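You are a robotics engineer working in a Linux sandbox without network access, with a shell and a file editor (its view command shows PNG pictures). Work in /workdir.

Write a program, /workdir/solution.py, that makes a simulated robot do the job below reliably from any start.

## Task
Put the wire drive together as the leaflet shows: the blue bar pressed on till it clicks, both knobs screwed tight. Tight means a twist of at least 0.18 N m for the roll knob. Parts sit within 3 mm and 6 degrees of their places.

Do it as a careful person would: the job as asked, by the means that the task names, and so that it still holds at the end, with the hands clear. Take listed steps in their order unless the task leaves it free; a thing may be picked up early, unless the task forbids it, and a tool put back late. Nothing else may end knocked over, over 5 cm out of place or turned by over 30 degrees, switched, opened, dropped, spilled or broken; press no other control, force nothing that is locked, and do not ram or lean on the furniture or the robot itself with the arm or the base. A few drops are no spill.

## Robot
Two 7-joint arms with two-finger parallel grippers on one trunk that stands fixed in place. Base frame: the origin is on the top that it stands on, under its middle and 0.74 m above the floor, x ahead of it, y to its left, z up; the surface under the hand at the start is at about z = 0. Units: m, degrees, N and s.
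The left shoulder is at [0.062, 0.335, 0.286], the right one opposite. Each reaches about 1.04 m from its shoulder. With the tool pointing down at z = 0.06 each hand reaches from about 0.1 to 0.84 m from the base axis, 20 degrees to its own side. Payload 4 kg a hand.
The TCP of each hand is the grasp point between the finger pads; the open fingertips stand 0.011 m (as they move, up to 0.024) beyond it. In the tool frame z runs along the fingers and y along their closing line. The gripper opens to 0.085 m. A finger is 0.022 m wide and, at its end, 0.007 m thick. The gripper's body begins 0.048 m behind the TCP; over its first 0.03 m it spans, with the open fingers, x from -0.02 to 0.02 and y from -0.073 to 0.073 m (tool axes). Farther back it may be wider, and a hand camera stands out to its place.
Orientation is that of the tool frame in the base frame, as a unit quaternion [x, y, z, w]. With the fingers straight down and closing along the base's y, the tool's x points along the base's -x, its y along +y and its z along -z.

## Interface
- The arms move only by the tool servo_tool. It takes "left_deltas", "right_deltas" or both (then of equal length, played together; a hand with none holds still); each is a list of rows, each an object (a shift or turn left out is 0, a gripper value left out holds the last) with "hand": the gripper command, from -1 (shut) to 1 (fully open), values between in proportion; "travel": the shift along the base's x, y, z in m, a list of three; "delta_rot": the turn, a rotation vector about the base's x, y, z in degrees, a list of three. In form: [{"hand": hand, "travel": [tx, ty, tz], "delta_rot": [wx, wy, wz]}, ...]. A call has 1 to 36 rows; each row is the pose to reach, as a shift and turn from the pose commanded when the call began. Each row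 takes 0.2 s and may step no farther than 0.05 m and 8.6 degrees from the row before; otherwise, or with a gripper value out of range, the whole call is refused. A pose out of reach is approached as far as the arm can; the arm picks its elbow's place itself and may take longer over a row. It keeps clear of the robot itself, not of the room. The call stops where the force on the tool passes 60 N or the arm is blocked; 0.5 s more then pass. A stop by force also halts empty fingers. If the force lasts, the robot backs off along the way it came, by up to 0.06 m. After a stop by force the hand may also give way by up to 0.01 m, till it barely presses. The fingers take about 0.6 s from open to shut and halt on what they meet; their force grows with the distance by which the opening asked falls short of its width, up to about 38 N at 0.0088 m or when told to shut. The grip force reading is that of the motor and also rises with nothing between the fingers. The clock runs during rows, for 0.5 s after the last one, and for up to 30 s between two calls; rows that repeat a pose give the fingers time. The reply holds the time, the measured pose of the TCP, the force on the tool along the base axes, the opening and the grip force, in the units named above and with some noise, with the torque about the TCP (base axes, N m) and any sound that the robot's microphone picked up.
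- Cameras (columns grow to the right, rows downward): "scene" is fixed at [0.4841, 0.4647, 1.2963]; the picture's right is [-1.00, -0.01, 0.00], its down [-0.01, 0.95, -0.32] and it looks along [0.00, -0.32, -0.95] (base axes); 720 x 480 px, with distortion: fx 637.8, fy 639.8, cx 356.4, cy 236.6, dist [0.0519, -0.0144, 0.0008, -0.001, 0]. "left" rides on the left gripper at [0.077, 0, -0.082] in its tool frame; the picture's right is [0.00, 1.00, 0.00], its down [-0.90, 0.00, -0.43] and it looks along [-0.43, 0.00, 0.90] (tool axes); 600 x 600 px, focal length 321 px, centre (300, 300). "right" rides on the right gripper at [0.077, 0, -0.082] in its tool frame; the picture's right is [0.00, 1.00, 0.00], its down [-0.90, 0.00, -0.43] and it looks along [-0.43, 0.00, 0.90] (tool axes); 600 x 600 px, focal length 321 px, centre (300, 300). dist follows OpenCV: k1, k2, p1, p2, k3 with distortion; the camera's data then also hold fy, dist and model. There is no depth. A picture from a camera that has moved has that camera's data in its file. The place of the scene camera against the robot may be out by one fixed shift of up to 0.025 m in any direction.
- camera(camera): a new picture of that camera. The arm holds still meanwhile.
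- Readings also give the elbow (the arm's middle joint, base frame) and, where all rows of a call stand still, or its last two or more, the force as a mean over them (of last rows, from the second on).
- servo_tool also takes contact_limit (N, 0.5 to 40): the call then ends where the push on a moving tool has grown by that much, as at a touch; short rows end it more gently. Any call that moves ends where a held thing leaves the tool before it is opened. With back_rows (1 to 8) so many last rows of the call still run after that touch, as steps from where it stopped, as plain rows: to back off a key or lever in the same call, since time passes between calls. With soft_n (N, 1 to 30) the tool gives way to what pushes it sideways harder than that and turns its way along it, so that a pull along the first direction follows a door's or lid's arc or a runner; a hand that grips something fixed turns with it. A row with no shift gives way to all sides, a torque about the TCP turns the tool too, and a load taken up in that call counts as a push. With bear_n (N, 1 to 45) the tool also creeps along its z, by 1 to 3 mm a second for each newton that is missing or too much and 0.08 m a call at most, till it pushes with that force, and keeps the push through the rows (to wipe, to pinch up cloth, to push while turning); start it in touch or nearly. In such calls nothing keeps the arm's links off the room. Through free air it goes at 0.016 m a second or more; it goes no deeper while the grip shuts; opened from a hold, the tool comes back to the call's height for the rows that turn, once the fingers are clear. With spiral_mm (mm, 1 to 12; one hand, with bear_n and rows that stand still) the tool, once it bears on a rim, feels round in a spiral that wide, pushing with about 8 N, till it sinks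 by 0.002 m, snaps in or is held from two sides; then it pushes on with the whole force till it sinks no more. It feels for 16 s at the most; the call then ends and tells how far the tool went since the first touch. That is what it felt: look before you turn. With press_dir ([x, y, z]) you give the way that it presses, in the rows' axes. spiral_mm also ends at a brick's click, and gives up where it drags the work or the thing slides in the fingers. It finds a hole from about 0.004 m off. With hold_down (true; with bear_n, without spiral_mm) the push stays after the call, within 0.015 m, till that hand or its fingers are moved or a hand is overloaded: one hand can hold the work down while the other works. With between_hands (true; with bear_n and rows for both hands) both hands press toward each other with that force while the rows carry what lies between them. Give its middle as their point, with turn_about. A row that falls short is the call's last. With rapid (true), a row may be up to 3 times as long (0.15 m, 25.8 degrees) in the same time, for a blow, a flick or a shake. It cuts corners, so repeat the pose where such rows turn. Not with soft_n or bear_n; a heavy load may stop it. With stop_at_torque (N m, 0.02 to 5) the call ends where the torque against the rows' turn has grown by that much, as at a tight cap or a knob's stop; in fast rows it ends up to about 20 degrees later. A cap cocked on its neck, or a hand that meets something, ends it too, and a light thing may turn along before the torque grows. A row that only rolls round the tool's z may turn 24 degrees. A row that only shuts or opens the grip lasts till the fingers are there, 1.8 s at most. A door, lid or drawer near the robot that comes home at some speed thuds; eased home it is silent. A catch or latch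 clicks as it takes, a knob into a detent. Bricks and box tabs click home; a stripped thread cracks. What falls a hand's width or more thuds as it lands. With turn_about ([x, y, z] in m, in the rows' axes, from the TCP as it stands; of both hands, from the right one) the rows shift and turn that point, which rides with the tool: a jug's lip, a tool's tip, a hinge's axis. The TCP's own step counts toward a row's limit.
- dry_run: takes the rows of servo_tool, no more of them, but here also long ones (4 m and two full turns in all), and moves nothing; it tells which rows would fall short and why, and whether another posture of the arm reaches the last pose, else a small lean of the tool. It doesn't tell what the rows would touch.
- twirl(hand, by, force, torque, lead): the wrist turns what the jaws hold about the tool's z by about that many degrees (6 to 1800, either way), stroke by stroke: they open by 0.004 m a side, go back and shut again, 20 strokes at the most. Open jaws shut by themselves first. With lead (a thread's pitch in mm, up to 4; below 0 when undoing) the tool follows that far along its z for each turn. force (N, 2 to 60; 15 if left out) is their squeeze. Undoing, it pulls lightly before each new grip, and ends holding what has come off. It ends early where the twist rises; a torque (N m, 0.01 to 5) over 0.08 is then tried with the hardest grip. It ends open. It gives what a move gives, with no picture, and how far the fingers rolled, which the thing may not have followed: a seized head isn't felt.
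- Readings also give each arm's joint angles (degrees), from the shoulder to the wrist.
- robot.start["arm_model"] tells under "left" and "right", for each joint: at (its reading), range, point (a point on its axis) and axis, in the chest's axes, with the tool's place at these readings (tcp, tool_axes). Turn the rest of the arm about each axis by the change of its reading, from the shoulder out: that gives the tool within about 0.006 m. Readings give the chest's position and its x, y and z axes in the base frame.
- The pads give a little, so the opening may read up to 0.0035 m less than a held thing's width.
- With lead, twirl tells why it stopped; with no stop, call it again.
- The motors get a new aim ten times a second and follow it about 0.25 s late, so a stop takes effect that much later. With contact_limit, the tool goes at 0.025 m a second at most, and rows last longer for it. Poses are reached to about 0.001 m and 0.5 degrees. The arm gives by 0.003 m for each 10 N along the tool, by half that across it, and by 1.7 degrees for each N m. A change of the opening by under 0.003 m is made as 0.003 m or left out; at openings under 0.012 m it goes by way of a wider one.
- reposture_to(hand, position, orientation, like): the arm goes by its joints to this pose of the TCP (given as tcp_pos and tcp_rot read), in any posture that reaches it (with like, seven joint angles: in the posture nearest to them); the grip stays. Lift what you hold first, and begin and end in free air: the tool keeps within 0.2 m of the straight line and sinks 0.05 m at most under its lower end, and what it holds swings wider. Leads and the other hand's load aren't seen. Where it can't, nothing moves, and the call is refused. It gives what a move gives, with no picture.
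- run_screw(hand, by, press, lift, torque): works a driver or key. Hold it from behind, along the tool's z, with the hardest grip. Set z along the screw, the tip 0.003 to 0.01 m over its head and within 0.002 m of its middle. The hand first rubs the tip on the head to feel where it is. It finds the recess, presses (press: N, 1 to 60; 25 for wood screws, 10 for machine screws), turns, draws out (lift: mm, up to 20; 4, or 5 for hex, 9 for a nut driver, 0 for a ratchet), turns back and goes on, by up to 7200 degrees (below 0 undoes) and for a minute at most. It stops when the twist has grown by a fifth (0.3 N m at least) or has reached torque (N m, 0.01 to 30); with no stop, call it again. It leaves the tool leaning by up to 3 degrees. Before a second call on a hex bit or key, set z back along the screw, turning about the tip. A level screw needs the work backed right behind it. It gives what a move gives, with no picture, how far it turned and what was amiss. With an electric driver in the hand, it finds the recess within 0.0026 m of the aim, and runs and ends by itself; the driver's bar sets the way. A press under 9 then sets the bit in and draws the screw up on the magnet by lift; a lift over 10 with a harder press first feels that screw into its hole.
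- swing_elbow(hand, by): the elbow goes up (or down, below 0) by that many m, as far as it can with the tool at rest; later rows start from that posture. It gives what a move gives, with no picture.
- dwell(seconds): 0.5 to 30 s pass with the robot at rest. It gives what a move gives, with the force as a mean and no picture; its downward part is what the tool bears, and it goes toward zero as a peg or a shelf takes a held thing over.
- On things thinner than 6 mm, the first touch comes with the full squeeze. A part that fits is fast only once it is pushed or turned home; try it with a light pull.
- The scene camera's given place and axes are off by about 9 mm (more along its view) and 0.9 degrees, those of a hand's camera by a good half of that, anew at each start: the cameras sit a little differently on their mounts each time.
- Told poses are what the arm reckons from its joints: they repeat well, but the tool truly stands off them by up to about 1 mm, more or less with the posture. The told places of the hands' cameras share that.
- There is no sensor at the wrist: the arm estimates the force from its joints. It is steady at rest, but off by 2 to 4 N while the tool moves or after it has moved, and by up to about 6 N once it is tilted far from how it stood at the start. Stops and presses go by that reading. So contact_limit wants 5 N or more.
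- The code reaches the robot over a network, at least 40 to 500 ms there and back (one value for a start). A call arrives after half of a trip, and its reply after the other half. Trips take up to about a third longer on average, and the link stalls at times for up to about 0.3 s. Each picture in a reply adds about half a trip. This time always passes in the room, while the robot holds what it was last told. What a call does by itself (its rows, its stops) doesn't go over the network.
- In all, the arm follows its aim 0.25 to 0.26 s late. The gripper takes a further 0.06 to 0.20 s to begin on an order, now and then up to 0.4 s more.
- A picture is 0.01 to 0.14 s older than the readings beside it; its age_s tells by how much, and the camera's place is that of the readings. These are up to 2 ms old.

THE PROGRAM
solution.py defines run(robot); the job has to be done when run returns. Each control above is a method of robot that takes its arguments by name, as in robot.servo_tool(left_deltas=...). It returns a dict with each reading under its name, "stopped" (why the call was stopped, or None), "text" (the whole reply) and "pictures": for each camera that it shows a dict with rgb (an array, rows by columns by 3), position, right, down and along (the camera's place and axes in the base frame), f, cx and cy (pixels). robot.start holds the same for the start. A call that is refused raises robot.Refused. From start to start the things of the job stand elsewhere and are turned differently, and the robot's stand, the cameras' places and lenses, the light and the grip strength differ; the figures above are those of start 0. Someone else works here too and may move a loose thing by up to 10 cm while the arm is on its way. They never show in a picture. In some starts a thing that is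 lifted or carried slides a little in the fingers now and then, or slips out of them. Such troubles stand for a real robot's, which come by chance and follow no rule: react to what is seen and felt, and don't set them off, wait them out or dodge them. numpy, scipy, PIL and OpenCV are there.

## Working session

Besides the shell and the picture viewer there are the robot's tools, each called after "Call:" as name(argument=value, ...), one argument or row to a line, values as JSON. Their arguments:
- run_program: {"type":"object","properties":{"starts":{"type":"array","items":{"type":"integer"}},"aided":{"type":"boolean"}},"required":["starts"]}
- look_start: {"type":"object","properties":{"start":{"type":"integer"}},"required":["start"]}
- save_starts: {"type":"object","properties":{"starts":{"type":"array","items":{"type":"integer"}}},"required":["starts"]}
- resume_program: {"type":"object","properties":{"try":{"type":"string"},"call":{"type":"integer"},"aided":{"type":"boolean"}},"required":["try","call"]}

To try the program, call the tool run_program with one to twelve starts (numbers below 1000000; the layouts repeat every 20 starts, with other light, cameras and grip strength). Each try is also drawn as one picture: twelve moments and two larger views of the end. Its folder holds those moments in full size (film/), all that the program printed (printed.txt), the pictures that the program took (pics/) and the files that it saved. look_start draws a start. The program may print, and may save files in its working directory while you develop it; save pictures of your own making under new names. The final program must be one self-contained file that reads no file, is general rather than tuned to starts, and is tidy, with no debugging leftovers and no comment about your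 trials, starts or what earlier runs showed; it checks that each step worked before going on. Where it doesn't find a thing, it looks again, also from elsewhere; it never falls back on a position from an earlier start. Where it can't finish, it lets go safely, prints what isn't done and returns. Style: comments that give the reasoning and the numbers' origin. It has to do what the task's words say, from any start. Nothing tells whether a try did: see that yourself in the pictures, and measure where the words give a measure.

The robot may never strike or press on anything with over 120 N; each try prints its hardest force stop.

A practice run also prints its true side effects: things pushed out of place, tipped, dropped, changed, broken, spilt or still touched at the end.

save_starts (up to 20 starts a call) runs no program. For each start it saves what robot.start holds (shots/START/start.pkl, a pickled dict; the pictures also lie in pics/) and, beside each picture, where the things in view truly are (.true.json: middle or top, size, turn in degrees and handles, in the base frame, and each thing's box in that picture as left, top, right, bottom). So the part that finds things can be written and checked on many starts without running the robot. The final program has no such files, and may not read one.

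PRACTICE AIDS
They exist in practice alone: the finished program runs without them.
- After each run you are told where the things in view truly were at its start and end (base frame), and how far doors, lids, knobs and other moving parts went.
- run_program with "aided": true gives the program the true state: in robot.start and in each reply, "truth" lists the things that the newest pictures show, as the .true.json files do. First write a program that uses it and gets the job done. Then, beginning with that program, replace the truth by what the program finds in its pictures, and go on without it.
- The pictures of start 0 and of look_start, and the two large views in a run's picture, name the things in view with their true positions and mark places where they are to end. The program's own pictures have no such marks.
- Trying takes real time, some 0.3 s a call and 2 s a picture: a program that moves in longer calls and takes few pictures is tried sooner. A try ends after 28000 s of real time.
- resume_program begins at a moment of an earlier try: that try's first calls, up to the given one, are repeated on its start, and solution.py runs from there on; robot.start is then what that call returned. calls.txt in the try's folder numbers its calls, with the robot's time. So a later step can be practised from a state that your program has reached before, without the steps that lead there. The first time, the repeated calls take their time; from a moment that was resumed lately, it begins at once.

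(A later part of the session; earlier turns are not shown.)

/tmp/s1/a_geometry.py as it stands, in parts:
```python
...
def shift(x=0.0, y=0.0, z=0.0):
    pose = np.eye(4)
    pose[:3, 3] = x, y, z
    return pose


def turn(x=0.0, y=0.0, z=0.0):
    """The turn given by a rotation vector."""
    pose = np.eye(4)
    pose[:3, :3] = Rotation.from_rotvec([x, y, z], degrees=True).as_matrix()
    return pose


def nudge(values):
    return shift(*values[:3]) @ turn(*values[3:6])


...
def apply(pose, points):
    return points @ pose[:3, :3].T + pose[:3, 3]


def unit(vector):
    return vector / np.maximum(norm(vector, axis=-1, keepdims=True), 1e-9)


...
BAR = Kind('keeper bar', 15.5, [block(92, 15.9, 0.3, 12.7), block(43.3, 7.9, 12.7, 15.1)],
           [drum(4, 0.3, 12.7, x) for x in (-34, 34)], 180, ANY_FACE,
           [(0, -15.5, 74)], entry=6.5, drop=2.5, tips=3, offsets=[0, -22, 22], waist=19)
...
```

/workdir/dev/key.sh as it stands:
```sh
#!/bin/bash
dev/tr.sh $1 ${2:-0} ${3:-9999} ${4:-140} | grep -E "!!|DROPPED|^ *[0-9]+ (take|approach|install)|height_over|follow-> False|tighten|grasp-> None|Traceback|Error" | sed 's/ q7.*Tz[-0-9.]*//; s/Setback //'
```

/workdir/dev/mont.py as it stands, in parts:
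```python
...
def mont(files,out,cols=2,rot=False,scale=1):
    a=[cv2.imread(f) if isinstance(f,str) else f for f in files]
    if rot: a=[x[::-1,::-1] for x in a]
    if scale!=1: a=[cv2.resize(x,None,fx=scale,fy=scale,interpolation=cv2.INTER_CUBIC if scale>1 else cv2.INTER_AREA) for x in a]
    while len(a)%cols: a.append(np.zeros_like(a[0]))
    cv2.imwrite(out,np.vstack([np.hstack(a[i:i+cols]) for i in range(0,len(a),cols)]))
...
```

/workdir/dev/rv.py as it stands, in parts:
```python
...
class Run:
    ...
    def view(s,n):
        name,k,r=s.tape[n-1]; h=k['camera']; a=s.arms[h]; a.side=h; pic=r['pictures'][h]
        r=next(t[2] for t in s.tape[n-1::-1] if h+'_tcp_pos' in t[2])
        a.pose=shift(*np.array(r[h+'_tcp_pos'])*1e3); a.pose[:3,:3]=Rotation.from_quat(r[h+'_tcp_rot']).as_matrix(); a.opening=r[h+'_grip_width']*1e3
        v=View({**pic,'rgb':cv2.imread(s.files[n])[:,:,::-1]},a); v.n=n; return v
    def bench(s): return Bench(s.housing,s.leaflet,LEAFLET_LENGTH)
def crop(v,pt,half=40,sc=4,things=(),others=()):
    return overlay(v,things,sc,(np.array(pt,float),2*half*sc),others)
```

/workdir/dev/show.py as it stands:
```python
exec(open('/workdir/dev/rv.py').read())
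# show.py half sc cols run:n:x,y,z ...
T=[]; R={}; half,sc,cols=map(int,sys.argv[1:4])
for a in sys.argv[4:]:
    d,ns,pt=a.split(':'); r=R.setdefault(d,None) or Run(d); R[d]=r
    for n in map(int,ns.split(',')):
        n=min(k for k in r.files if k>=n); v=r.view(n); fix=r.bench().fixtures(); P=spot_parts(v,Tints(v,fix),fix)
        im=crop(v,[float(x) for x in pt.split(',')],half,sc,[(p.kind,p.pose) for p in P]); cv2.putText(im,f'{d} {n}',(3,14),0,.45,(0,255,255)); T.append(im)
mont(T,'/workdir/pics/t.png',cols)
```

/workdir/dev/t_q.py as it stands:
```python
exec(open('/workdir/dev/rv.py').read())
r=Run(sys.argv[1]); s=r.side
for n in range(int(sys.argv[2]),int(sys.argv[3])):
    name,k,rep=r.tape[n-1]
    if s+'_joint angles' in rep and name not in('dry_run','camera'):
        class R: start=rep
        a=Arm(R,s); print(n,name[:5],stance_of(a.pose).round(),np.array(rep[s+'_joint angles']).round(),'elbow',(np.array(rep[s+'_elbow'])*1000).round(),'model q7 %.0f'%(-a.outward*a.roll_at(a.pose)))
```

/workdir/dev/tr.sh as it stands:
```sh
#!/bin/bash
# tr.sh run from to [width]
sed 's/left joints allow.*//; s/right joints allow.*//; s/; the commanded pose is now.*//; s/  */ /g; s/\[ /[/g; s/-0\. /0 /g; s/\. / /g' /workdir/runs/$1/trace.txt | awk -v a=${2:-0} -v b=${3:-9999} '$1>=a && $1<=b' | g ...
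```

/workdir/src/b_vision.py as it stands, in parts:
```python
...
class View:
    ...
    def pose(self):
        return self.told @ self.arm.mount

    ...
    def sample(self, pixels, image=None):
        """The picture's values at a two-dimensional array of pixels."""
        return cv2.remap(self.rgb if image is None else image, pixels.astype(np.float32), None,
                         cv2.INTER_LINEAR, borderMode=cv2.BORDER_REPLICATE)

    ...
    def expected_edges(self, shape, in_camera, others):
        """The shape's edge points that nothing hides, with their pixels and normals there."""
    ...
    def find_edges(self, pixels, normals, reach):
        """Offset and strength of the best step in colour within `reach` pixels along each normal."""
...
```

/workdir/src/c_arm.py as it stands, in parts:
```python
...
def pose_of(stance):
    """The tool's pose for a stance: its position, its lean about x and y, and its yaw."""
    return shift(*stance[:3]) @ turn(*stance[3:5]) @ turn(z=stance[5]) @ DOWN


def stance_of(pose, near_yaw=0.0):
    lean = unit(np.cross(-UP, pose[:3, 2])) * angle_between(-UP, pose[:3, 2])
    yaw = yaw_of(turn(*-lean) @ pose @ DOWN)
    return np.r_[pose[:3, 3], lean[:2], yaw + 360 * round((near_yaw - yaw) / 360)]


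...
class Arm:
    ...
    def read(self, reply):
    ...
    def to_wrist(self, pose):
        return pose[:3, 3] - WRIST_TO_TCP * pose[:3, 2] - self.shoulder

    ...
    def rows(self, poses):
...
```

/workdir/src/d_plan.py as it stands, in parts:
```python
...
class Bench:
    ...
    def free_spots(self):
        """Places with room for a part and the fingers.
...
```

```bash
cd /workdir; dev/tr.sh 029_start406 740 760 220 | grep -v "update->\|pic$" | head -30; python3 dev/t_q.py 029_start406 742 752;  dev/tr.sh 029_start406 890 1020 200 | grep -v "update->\|pic$\|dry" | head -30; grep dry runs/029_start406/trace.txt | cut -c1-220 | awk 'NR%60==1' | head -8
```

```text
741 follow-> True t1560 T[431.3 129.8 150.1 0 0 179.8] q7 -36 w0.0 F[1.6, -0.8, -1.4] Tz0.1 
742 -> [<roll knob T[478.7 123.6 15.5 0 0 0 ] d1.3>] 
742 search_housing roll knob 
742 find roll knob P[495.5 17.3 88.5 0 0 0.4] 
742 -> <roll knob T[478.7 123.6 15.5 0 0 0 ] d1.3> 
742 approach <roll knob T[478.7 123.6 15.5 0 0 0 ] d1.3> 
742 grasp-> G(T[491.2 123.6 29 0 35 -180 ] w27+10 stage)  (12s cpu)
742 look_at [478.7 123.6 15.5] 90 <roll knob T[478.7 123.6 15.5 0 0 0 ] d1.3> 
744 follow-> True t1576 T[478.8 123.9 105.3 0 0 -179.8] q7 -36 w0.0 F[1.4, -2.5, 2.9] Tz0.27 
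745 -> [<roll knob T[479 123.3 15.5 0 0 0 ] d1.3>] 
745 grasp-> G(T[491.4 123.3 29 0 35 180 ] w27+10 stage)  (12s cpu)
748 follow-> True t1593 T[531.3 123.3 86.3 0.2 34.9 179.9] q7 -23 w36.8 F[1.0, -2.0, 1.4] Tz-0.04 
748 -> [<roll knob T[479 123.3 15.5 0 0 0 ] d1.3>, G(T[491.4 123.3 29 0 35 180 ] w27+10 stage)] (26s cpu)
748 take <roll knob T[479 123.3 15.5 0 0 0 ] d1.3> G(T[491.4 123.3 29 0 35 180 ] w27+10 stage) 
749 follow-> True t1597 T[491.3 123.7 28.8 0.1 34.9 180 ] q7 -23 w36.8 F[2.4, -1.5, 2.9] Tz-0.05 
751 fit T[479.5 122.4 15.7 0 0 0 ] moved [0.51, -1.3, 0.15] [0 0 0.] s0.72
751 -> None L([-2.17, 1.3, 17.54] [171.6 0 -54 ] w26.9 s0.72) 
751 set_down 
752 dry left hand would fall short: row 6 (row 6: the arm would meet the robot's body; short by 0.067 m and 0.0 degrees; no clear posture reaches the last pose from here; it does with the tool turned by [-6.0
753 dry left hand would fall short: row 7 (row 7: the arm would meet the robot's body; short by 0.067 m and 0.0 degrees; no clear posture reaches the last pose from here; it does with the tool turned by [-6.0
754 dry left hand would fall short: row 6 (row 6: the arm would meet the robot's body; short by 0.067 m and 0.0 degrees; no clear posture reaches the last pose from here; it does with the tool turned by [-6.0
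755 dry left hand would fall short: row 6 (row 6: the arm would meet the robot's body; short by 0.069 m and 0.0 degrees; no clear posture reaches the last pose from here; it does with the tool turned by [-6.0
756 dry left hand would fall short: row 6 (row 6: the arm would meet the robot's body; short by 0.067 m and 0.0 degrees; no clear posture reaches the last pose from here; it does with the tool turned by [-6.0
757 dry left hand would fall short: row 7 (row 7: the arm would meet the robot's body; short by 0.067 m and 0.0 degrees; no clear posture reaches the last pose from here; it does with the tool turned by [-6.0
758 dry left hand would fall short: row 6 (row 6: the arm would meet the robot's body; short by 0.012 m and 0.0 degrees; no clear posture reaches the last pose from here; it does with the tool turned by [6.0,
759 dry left hand would fall short: row 7 (row 7: the arm would meet the robot's body; short by 0.012 m and 0.0 degrees; no clear posture reaches the last pose from here; it does with the tool turned by [6.0,
760 dry left hand would fall short: row 6 (row 6: the arm would meet the robot's body; short by 0.012 m and 0.0 degrees; no clear posture reaches the last pose from here; it does with the tool turned by [6.0,
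744 servo [ 479.  124.  105.    0.   -0. -180.] [ 17.  36. -13.  99.  11.  47. -36.] elbow [295. 263. 629.] model q7 -27
746 servo [ 479.  124.  106.    0.   -0. -180.] [ 17.  36. -13.  99.  11.  47. -36.] elbow [294. 263. 629.] model q7 -27
748 servo [531. 123.  86.   0.  35. 180.] [ 13.  68. -16.  44.   2. 102. -23.] elbow [441. 250. 446.] model q7 -17
749 servo [491. 124.  29.   0.  35. 180.] [ 12.  67. -16.  58.   2.  88. -23.] elbow [438. 253. 453.] model q7 -16
750 servo [491. 124.  29.   0.  35. 180.] [ 12.  67. -16.  58.   2.  88. -23.] elbow [438. 253. 453.] model q7 -16
890 follow-> True t1693 T[610.6 -91 160.5 -0.1 0.6 120.1] q7 16 w85.1 F[2.3, -0.9, 1.8] Tz0.06 
891 perched_part-> None  (25s cpu)
891 find roll knob P[495.5 17.3 88.5 0 0 0.4] 
891 -> <roll knob T[477.8 123.6 15.5 0 0 0 ] d1.1> 
891 approach <roll knob T[477.8 123.6 15.5 0 0 0 ] d1.1> 
891 grasp-> G(T[489.5 119.3 29 12 32.9 160 ] w27+10 stage)  (13s cpu)
891 look_at [477.8 123.6 15.5] 90 <roll knob T[477.8 123.6 15.5 0 0 0 ] d1.1> 
893 follow-> True t1728 T[477.6 123.8 105.1 0 0 119.7] q7 10 w85.1 F[1.6, -1.2, 2.4] Tz0.04 
894 -> [<roll knob T[479.1 122.8 15.5 0 0 0 ] d1.3>] 
894 grasp-> G(T[490.8 118.5 29 12 32.9 160 ] w27+10 stage)  (14s cpu)
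897 follow-> True t1748 T[528.4 104.3 86.1 12.1 32.9 159.9] q7 -11 w37.6 F[1.4, -1.3, 1.6] Tz0.0 
897 -> [<roll knob T[479.1 122.8 15.5 0 0 0 ] d1.3>, G(T[490.8 118.5 29 12 32.9 160 ] w27+10 stage)] (28s cpu)
897 take <roll knob T[479.1 122.8 15.5 0 0 0 ] d1.3> G(T[490.8 118.5 29 12 32.9 160 ] w27+10 stage) 
898 follow-> True t1752 T[491.5 119 29.5 12.1 32.9 159.9] q7 -14 w37.6 F[0.8, -1.9, 2.8] Tz-0.05 
900 fit T[479.4 122.4 15.7 0 0 0 ] moved [0.17, -0.79, 0.23] [0 0 -0.] s0.70
900 -> None L([-1.7, 0.68, 18.25] [163.6 -28.9 -51.6] w26.4 s0.70) 
900 set_down 
942 !! Setback there is no place for the roll knob
942 recover roll knob P[495.5 17.3 88.5 0 0 0.4] 
942 set_down 
1014 !! Setback there is no place for the roll knob
1014 search_housing roll knob 
1017 follow-> False t1807 T[532.6 -15.3 154.8 -0.1 0.1 60.3] q7 61 w85.1 F[2.1, -0.6, 2.5] Tz-0.01 
1017 !! Setback the roll knob slipped out
1017 recover roll knob P[495.5 17.3 88.5 0 0 0.4] 
1017 look_at [532.6 -15.3 0 ] 150 
1019 follow-> True t1808 T[532.9 -15.6 150.3 -0.1 0.1 60.4] q7 61 w85.1 F[2.2, -1.4, 4.1] Tz0.2 
1020 -> [] 
1020 search_housing roll knob 
752     dry left hand would fall short: row 6 (row 6: the arm would meet the robot's body; short by 0.067 m and 0.0 degrees; no clear posture reaches the last pose from here; it does with the tool turned by [-6.0
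812       dry left hand would fall short: row 6 (row 6: the arm would meet the robot's body; short by 0.057 m and 0.0 degrees; no clear posture reaches the last pose from here; it does with the tool turned by [-6.0
907     dry left hand would fall short: row 6 (row 6: the arm would meet the robot's body; short by 0.012 m and 0.0 degrees; no clear posture reaches the last pose from here; it does with the tool turned by [6.0,
967       dry left hand would fall short: row 3, 4, 5, 6 (row 3: the arm would meet the other arm; short by 0.009 m and 2.0 degrees; no clear posture reaches the last pose from here; it does with the tool turned by
1067     dry left hand would fall short: row 6 (row 6: the arm would meet the robot's body; short by 0.038 m and 0.0 degrees; no clear posture reaches the last pose from here; it does with the tool turned by [-6.0
1127       dry left hand would fall short: row 6 (row 6: the arm would meet the robot's body; short by 0.069 m and 0.0 degrees; no clear posture reaches the last pose from here; it does with the tool turned by [-6.0
1227     dry left hand would fall short: row 6 (row 6: the arm would meet the robot's body; short by 0.017 m and 0.0 degrees; no clear posture reaches the last pose from here; it does with the tool turned by [-6.0
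1287       dry left hand would fall short: row 6 (row 6: the arm would meet the robot's body; short by 0.012 m and 0.0 degrees; no clear posture reaches the last pose from here; it does with the tool turned by [6.0,
```

View /workdir/runs/029_start406/film.png

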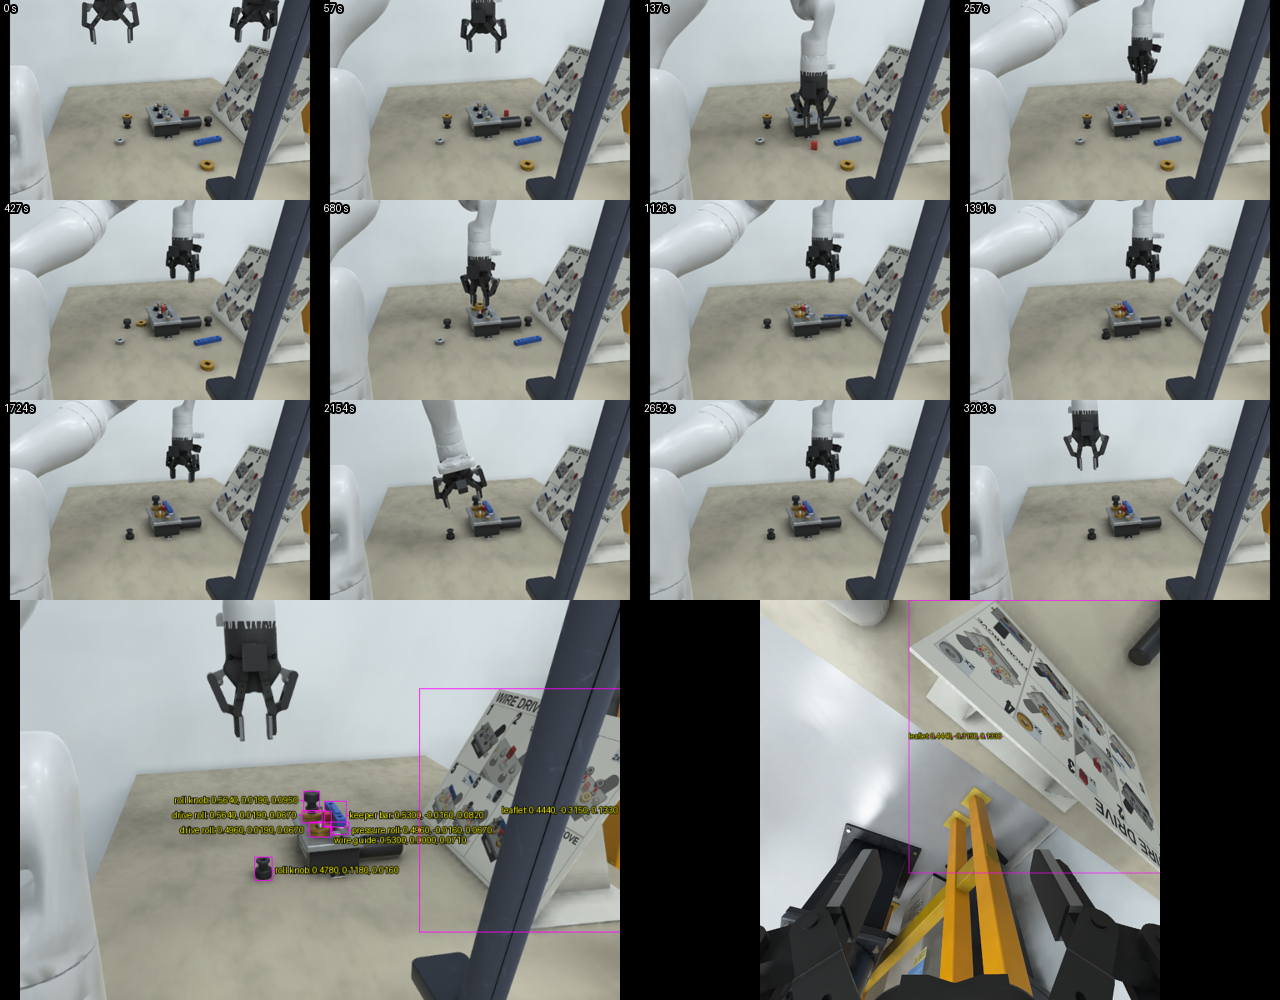

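```bash
cd /workdir; cat > /tmp/x.py <<'E'
exec(open('/workdir/dev/rv.py').read())
r=Run('029_start406'); s=r.side
base=None
for n in range(749,794):
    name,k,rep=r.tape[n-1]
    if name!='dry_run':
        if s+'_tcp_pos' in rep:
            class R: start=rep
            a=Arm(R,s)
    elif (n-752)%6==0:
        row=k[s+'_deltas'][-1]; p=shift(*np.array(row['travel'])*1e3)@shift(*a.pose[:3,3])@turn(*row['delta_rot'])@shift(*-a.pose[:3,3])@a.pose
        print(n,stance_of(p).round(),'wrist',(a.to_wrist(p)+a.shoulder).round(),rep['text'][26:130])
b=r.bench(); print(len(b.free_spots()))
E
python3 /tmp/x.py
```

```text
752 [ 268. -122.   60.   38.  -45. -140.] wrist [  65. -293.  219.] : row 6 (row 6: the arm would meet the robot's body; short by 0.067 m and 0.0 degrees; no clear posture 
758 [ 318.  -97.   60.   38.  -45. -140.] wrist [ 115. -268.  219.] : row 6 (row 6: the arm would meet the robot's body; short by 0.012 m and 0.0 degrees; no clear posture 
764 [ 318. -122.   60.   38.  -45. -140.] wrist [ 115. -293.  219.] : row 6 (row 6: the arm would meet the robot's body; short by 0.039 m and 0.0 degrees; no clear posture 
770 [ 343. -122.   60.   38.  -45. -140.] wrist [ 140. -293.  219.] : row 6 (row 6: the arm would meet the robot's body; short by 0.019 m and 0.0 degrees; no clear posture 
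776 [ 293. -122.   60.   38.  -45. -140.] wrist [  90. -293.  219.] : row 6 (row 6: the arm would meet the robot's body; short by 0.057 m and 0.0 degrees; no clear posture 
782 [ 293. -147.   60.   38.  -45. -140.] wrist [  90. -318.  219.] : row 3, 4, 5, 6 (row 3: the arm would meet the other arm; short by 0.009 m and 2.0 degrees; no clear po
788 [ 268. -122.   60.   38.  -45. -140.] wrist [  65. -293.  219.] : row 6 (row 6: the arm would meet the robot's body; short by 0.067 m and 0.0 degrees; no clear posture 
182
```

```bash
cd /workdir; dev/key.sh 029_start407 0 2500 130 | grep -v "install wire guide.*may_be\|height_over\|DROPPED\|follow-> False" | cut -c1-130 | sed 's/ G(.*w/ w/' | awk '/approach/{a=$0; next} /!!/&&a{print a} {a=""; print}' | head -90
```

```text
 46 install wire guide P[529 -0.2 71 0 0 0.2] 
 53 take <wire guide P[635.8 91.9 13 0 0 39.3] d1.5> w12+10 direct) 
 59 !! the wire guide slipped out
 97 take <wire guide P[526.4 66.1 5.9 -8.3 -123.3 123.3] d1.3> w18+10 stage) 
111 take <wire guide P[374.6 24 5.9 90 0.7 0.7] d1.5> w18+10 stage) 
124 take <wire guide P[299.6 -125.9 13 0 0 137 ] d1.5> w12+10 direct) 
143 install drive roll P[563 19 67 0 0 0.2] 
147 take <drive roll P[444.3 105.1 6 0 0 -34 ] d1.4> w36+10 direct) 
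153 !! the drive roll slipped out
165 approach <drive roll P[517.7 130.5 18 -83 59.2 83 ] d0.8> 
168 !! the drive roll is not where it was
180 approach <drive roll P[514.1 132.2 6 0 0 -17.6] d1.0> 
184 !! the drive roll is not where it was
222 take <drive roll P[183.3 -58.4 6 0 0 22.1] d1.5> w36+10 direct) 
241 install drive roll P[495 18.9 67 0 0 0.2] 
263 approach <drive roll P[511.5 132.2 18 -30.7 86.2 30.7] d0.8> 
266 !! the drive roll is not where it was
299 approach <drive roll P[511.6 131.9 18 -31.2 86 31.2] d0.8> 
302 !! the drive roll is not where it was
338 approach <drive roll P[516.2 135.3 18 -97.7 45.3 97.7] d0.7> 
342 !! the drive roll is not where it was
439 !! no drive roll was found
475 approach <drive roll P[516.6 133 18 -94.6 48.5 94.6] d0.7> 
478 !! the drive roll is not where it was
520 take <drive roll P[517.9 133.2 18 -101.5 40.9 101.5] d0.9> w36+10 stage) 
534 take <drive roll P[375.9 25.8 6 0 0 40 ] d1.4> w36+10 direct) 
540 !! the drive roll slipped out
552 approach <drive roll P[455.5 102.9 18 -0.4 90 0.4] d1.2> 
574 !! no way to take the drive roll was found
602 take <drive roll P[456 102.6 18 -0.1 90 0.1] d1.5> w12+10 stage) 
615 take <drive roll P[372.2 23.2 18 -104.3 37.7 104.3] d1.2> w36+10 stage) 
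627 take <drive roll P[374 23.9 6 0 0 5.7] d1.4> w36+10 direct) 
646 install pressure roll P[563.1 -15.6 67 0 0 0.2] 
649 take <pressure roll P[649.8 -40.5 6 0 0 -2.8] d1.4> w30+10 direct) 
655 !! the pressure roll slipped out
690 take <pressure roll P[591.8 -36.2 64.3 0.3 0.5 -120.7] d3.4> w30+10 stage) 
711 take <pressure roll P[375.1 25.2 6 0 0 5.3] d1.4> w30+10 direct) 
730 install pressure roll P[495.1 -15.7 67 0 0 0.2] 
734 take <pressure roll P[527.5 113.4 6 0 0 -5.5] d1.4> w30+10 direct) 
740 !! the pressure roll slipped out
783 take <pressure roll P[493.2 61.3 6 0 0 0 ] d1.5> w30+10 stage) 
795 take <pressure roll P[375.3 25.1 6 0 0 -8.3] d1.4> w30+10 direct) 
814 install keeper bar P[529.1 -15.7 81.8 0 0 0.2] 
827 take <keeper bar P[340.4 -50.5 7.8 0 0 138.6] d1.5> w16+10 direct) 
833 !! the keeper bar slipped out
873 approach <keeper bar P[385.8 -19.8 7.9 90 2.6 2.6] d0.8> 
876 !! the keeper bar is not where it was
909 approach <keeper bar P[385.4 -19.8 7.9 90 3.2 3.2] d0.8> 
912 !! the keeper bar is not where it was
930 take <keeper bar P[383.2 -9 8 -90 -3.3 3.3] d1.1> w16+10 stage) 
945 take <keeper bar P[372.5 -3.4 46 39.7 -83.5 39.7] d1.5> w16+10 stage) 
960 take <keeper bar T[374.4 -0.7 7.7 0 0 -159.6] d1.2> w16+10 stage) 
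974 take <keeper bar P[375.6 1.4 46 -46.8 80.9 46.8] d1.5> w16+10 stage) 
988 take <keeper bar T[375.4 -0.2 7.7 0 0 -120.1] d1.1> w16+10 stage) 
1002 take <keeper bar P[374.6 1.7 46 -47 80.8 47 ] d1.5> w16+10 stage) 
1016 take <keeper bar T[374.2 -0.7 7.7 0 0 -120.1] d1.1> w16+10 stage) 
1030 take <keeper bar P[374.2 2.4 46 -47.1 80.8 47.1] d1.5> w16+10 stage) 
1056 take <keeper bar T[374.5 0.3 7.7 0 0 -119.8] d1.5> w16+10 stage) 
1060 !! the fingers missed the keeper bar
1077 take <keeper bar T[346 -71.5 7.7 0 0 -119.9] d1.1> w16+10 stage) 
1091 take <keeper bar P[372.5 -28.6 46 47.5 -80.6 47.5] d1.4> w16+10 stage) 
1108 take <keeper bar T[373.4 -25.6 7.7 0 0 -159.6] d1.2> w16+10 stage) 
1122 take <keeper bar P[375.3 2.3 46 -47.1 80.8 47.1] d1.5> w16+10 stage) 
1134 take <keeper bar T[374.1 -0.7 7.7 0 0 -120.5] d1.5> w16+10 stage) 
1148 take <keeper bar P[375 -0.1 46 46.5 -81 46.5] d1.5> w16+10 stage) 
1163 take <keeper bar P[373.1 -0.7 7.8 0 0 20.4] d1.5> w16+10 direct) 
1197 install roll knob P[563 19 88.5 0 0 0.2] 
1201 take <roll knob P[653.6 -101.5 15.5 0 0 0 ] d1.3> w27+10 stage) 
1213 take <roll knob P[375.6 0 15.5 0 0 0 ] d1.2> w27+10 direct) 
1219 !! the roll knob slipped out
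1256 take <roll knob T[461.2 160.7 15.5 0 0 0 ] d1.2> w27+10 stage) 
1269 take <roll knob P[369.2 -70.3 13.4 -45.2 77.2 48.4] d1.0> w27+10 stage) 
1281 take <roll knob P[373.9 -52.1 15.5 0 0 0 ] d1.3> w27+10 direct) 
1300 install roll knob P[495 18.9 88.5 0 0 0.2] 
1304 take <roll knob P[217.8 11.6 15.5 0 0 0 ] d1.3> w27+10 direct) 
1310 !! the roll knob slipped out
1344 take <roll knob P[465.1 33.3 71.6 -88.4 -25.1 -27 ] d3.1> w27+10 stage) 
1353 approach <roll knob P[483.5 110.9 15.5 0 0 0 ] d0.1> 
1356 !! the roll knob is not where it was
1364 take <roll knob P[375.5 1.4 13.4 -59.6 70.3 63.9] d1.0> w27+10 stage) 
1376 take <roll knob P[373.8 -1.9 15.5 0 0 0 ] d1.3> w27+10 direct) 
```

```bash
cd /workdir; dev/tr.sh 029_start407 955 1003 150 | grep -E "pic|update|take|fit|grasp->" | cut -c1-150; python3 dev/show.py 75 2 5 029_start407:953,957,959,962,967,970,973,976,981,984,987,990,995,998,1001:375,0,25
```

```text
955 update-> [<keeper bar T[374.4 -0.6 7.7 0 0 -159.6] d1.4>] 
955 grasp-> G(T[365.7 -3.8 27.7 15.7 -42.2 20.4] w16+10 stage)  
958 update-> [<keeper bar T[374.4 -0.7 7.7 0 0 -159.6] d1.2>] 
958 grasp-> G(T[365.8 -3.9 27.7 15.7 -42.2 20.4] w16+10 stage)  
960 take <keeper bar T[374.4 -0.7 7.7 0 0 -159.6] d1.2> G(T[365.8 -3.9 27.7 15.7 -42.2 20.4] w16+10 stage) 
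963 fit T[375 -0.3 8.3 0 0 -159.7] moved [0.57, 0.43, 0.58] [0 0 0.1] s0.81
969 update-> [<keeper bar P[374.9 -0.3 46 46.9 -80.9 46.9] d1.5>, <roll knob P[217.3 11.5 15.5 0 0 1.7] d1.0>] 
969 grasp-> G(T[364 -19.3 53.5 47.7 -27.3 60.2] w16+10 stage)  
972 update-> [<keeper bar P[375.6 1.4 46 -46.8 80.9 46.8] d1.5>, <roll knob P[217.4 11 15.5 0 0 0 ] d1.0>] 
972 grasp-> G(T[385.8 19.1 55.2 -39 22.4 -119.9] w16+10 stage)  
974 take <keeper bar P[375.6 1.4 46 -46.8 80.9 46.8] d1.5> G(T[385.8 19.1 55.2 -39 22.4 -119.9] w16+10 stage) 
977 fit P[375.3 2 46.4 -46.8 80.9 46.8] moved [-0.31, 0.56, 0.39] [0 0 -0.] s0.60
983 update-> [<keeper bar T[375.8 -0.4 7.7 0 0 -120.1] d1.5>] 
983 grasp-> G(T[371.2 -8.4 27.7 38.9 -22.6 59.9] w16+10 stage)  
986 update-> [<keeper bar T[375.4 -0.2 7.7 0 0 -120.1] d1.1>] 
986 grasp-> G(T[370.8 -8.1 27.7 38.9 -22.5 59.9] w16+10 stage)  
988 take <keeper bar T[375.4 -0.2 7.7 0 0 -120.1] d1.1> G(T[370.8 -8.1 27.7 38.9 -22.5 59.9] w16+10 stage) 
991 fit T[376 0.4 8 0 0 -120.2] moved [0.62, 0.54, 0.33] [0 0 0.1] s0.69
997 update-> [<keeper bar P[373.5 0.2 46 47 -80.8 47 ] d1.5>, <roll knob P[217.2 11.6 15.5 0 0 2 ] d1.0>] 
997 grasp-> G(T[362.7 -18.9 53.5 47.8 -27.2 60.4] w16+10 stage)  
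1000 update-> [<keeper bar P[374.6 1.7 46 -47 80.8 47 ] d1.5>, <roll knob P[217.5 11.1 15.5 0 0 0 ] d1.0>] 
1000 grasp-> G(T[385.4 20.7 53.5 -47.8 27.2 -119.6] w16+10 stage)  
1002 take <keeper bar P[374.6 1.7 46 -47 80.8 47 ] d1.5> G(T[385.4 20.7 53.5 -47.8 27.2 -119.6] w16+10 stage) 
```

View /workdir/pics/t.png

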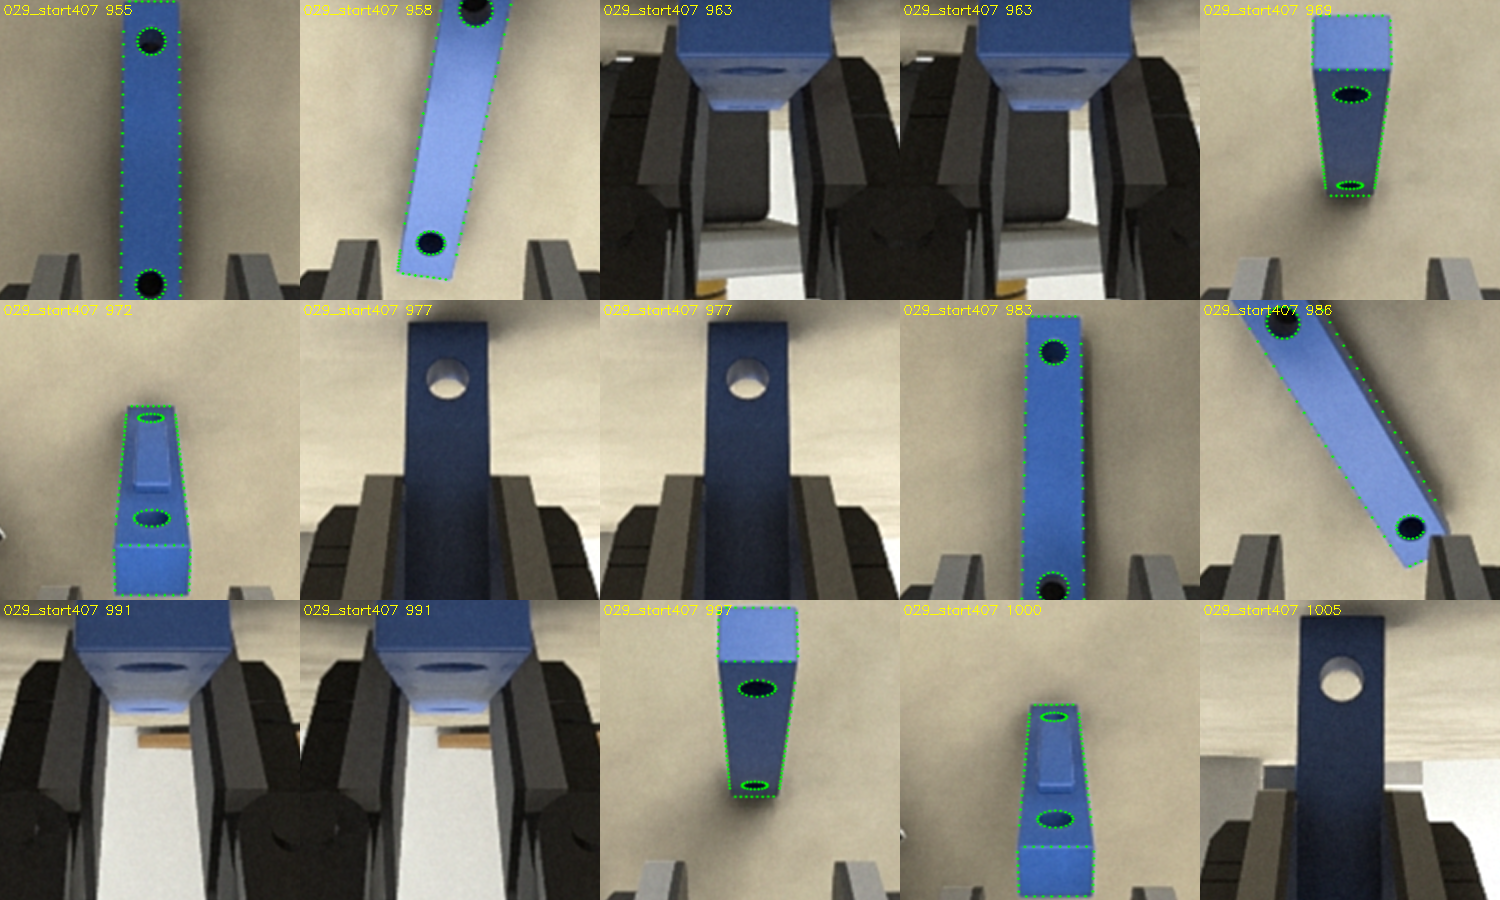

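```bash
cd /workdir; cat > /tmp/x.py <<'E'
exec(open('/workdir/dev/rv.py').read())
cv2.setNumThreads(1)
def ridge(view,pose):
    eye=apply(inv(pose),view.eye)
    if eye[2]<0: pose=pose@shift(z=-1.25)@turn(x=180)@shift(z=1.25)
    pts,px,nm=view.expected_edges(BAR,inv(view.pose)@pose,[])
    m=(pts[:,2]>6)
    if m.sum()<8: return None
    off,st=view.find_edges(px[m],nm[m],1.75)
    lum=view.sample(px[m][None])[0].mean()
    return np.sign(eye[2]),np.round(unit(eye)[2],2),np.percentile(st,[50,75]).round(1),round(float(lum)),pose
T=[]; rows=[]
for d in sorted(glob.glob('runs/029_*'))+sorted(glob.glob('runs/026_start31[0-5]')):
    r=Run(d); k=0
    for l in r.trace:
        if 'update->' in l:
            for m in re.finditer(r'<keeper bar ([PT])\[(.*?)\] d(.*?)>',l):
                n=int(l[:4]); x=np.array(m[2].split(),float)
                if n in r.files and float(m[3])>0.75 and n>48:
                    pose=nudge(x) if m[1]=='P' else pose_of(x); v=r.view(n); q=ridge(v,pose)
                    if q and abs(q[1])>.15 and (pose[2,2]<.9 or k<3) and k<25:
                        k+=1; rows.append((q[2][1],crop(v,pose[:3,3],37,2),f'{q[2][0]:.1f} {q[2][1]:.1f} L{q[3]} {q[1]}'))
rows.sort(key=lambda x:x[0])
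for _,im,t in rows: cv2.putText(im,t,(1,10),0,.38,(0,255,255)); T.append(im)
print(len(T)); mont(T[:96],'pics/t.png',12)
E
OMP_NUM_THREADS=1 python3 /tmp/x.py
```

```text
71
```

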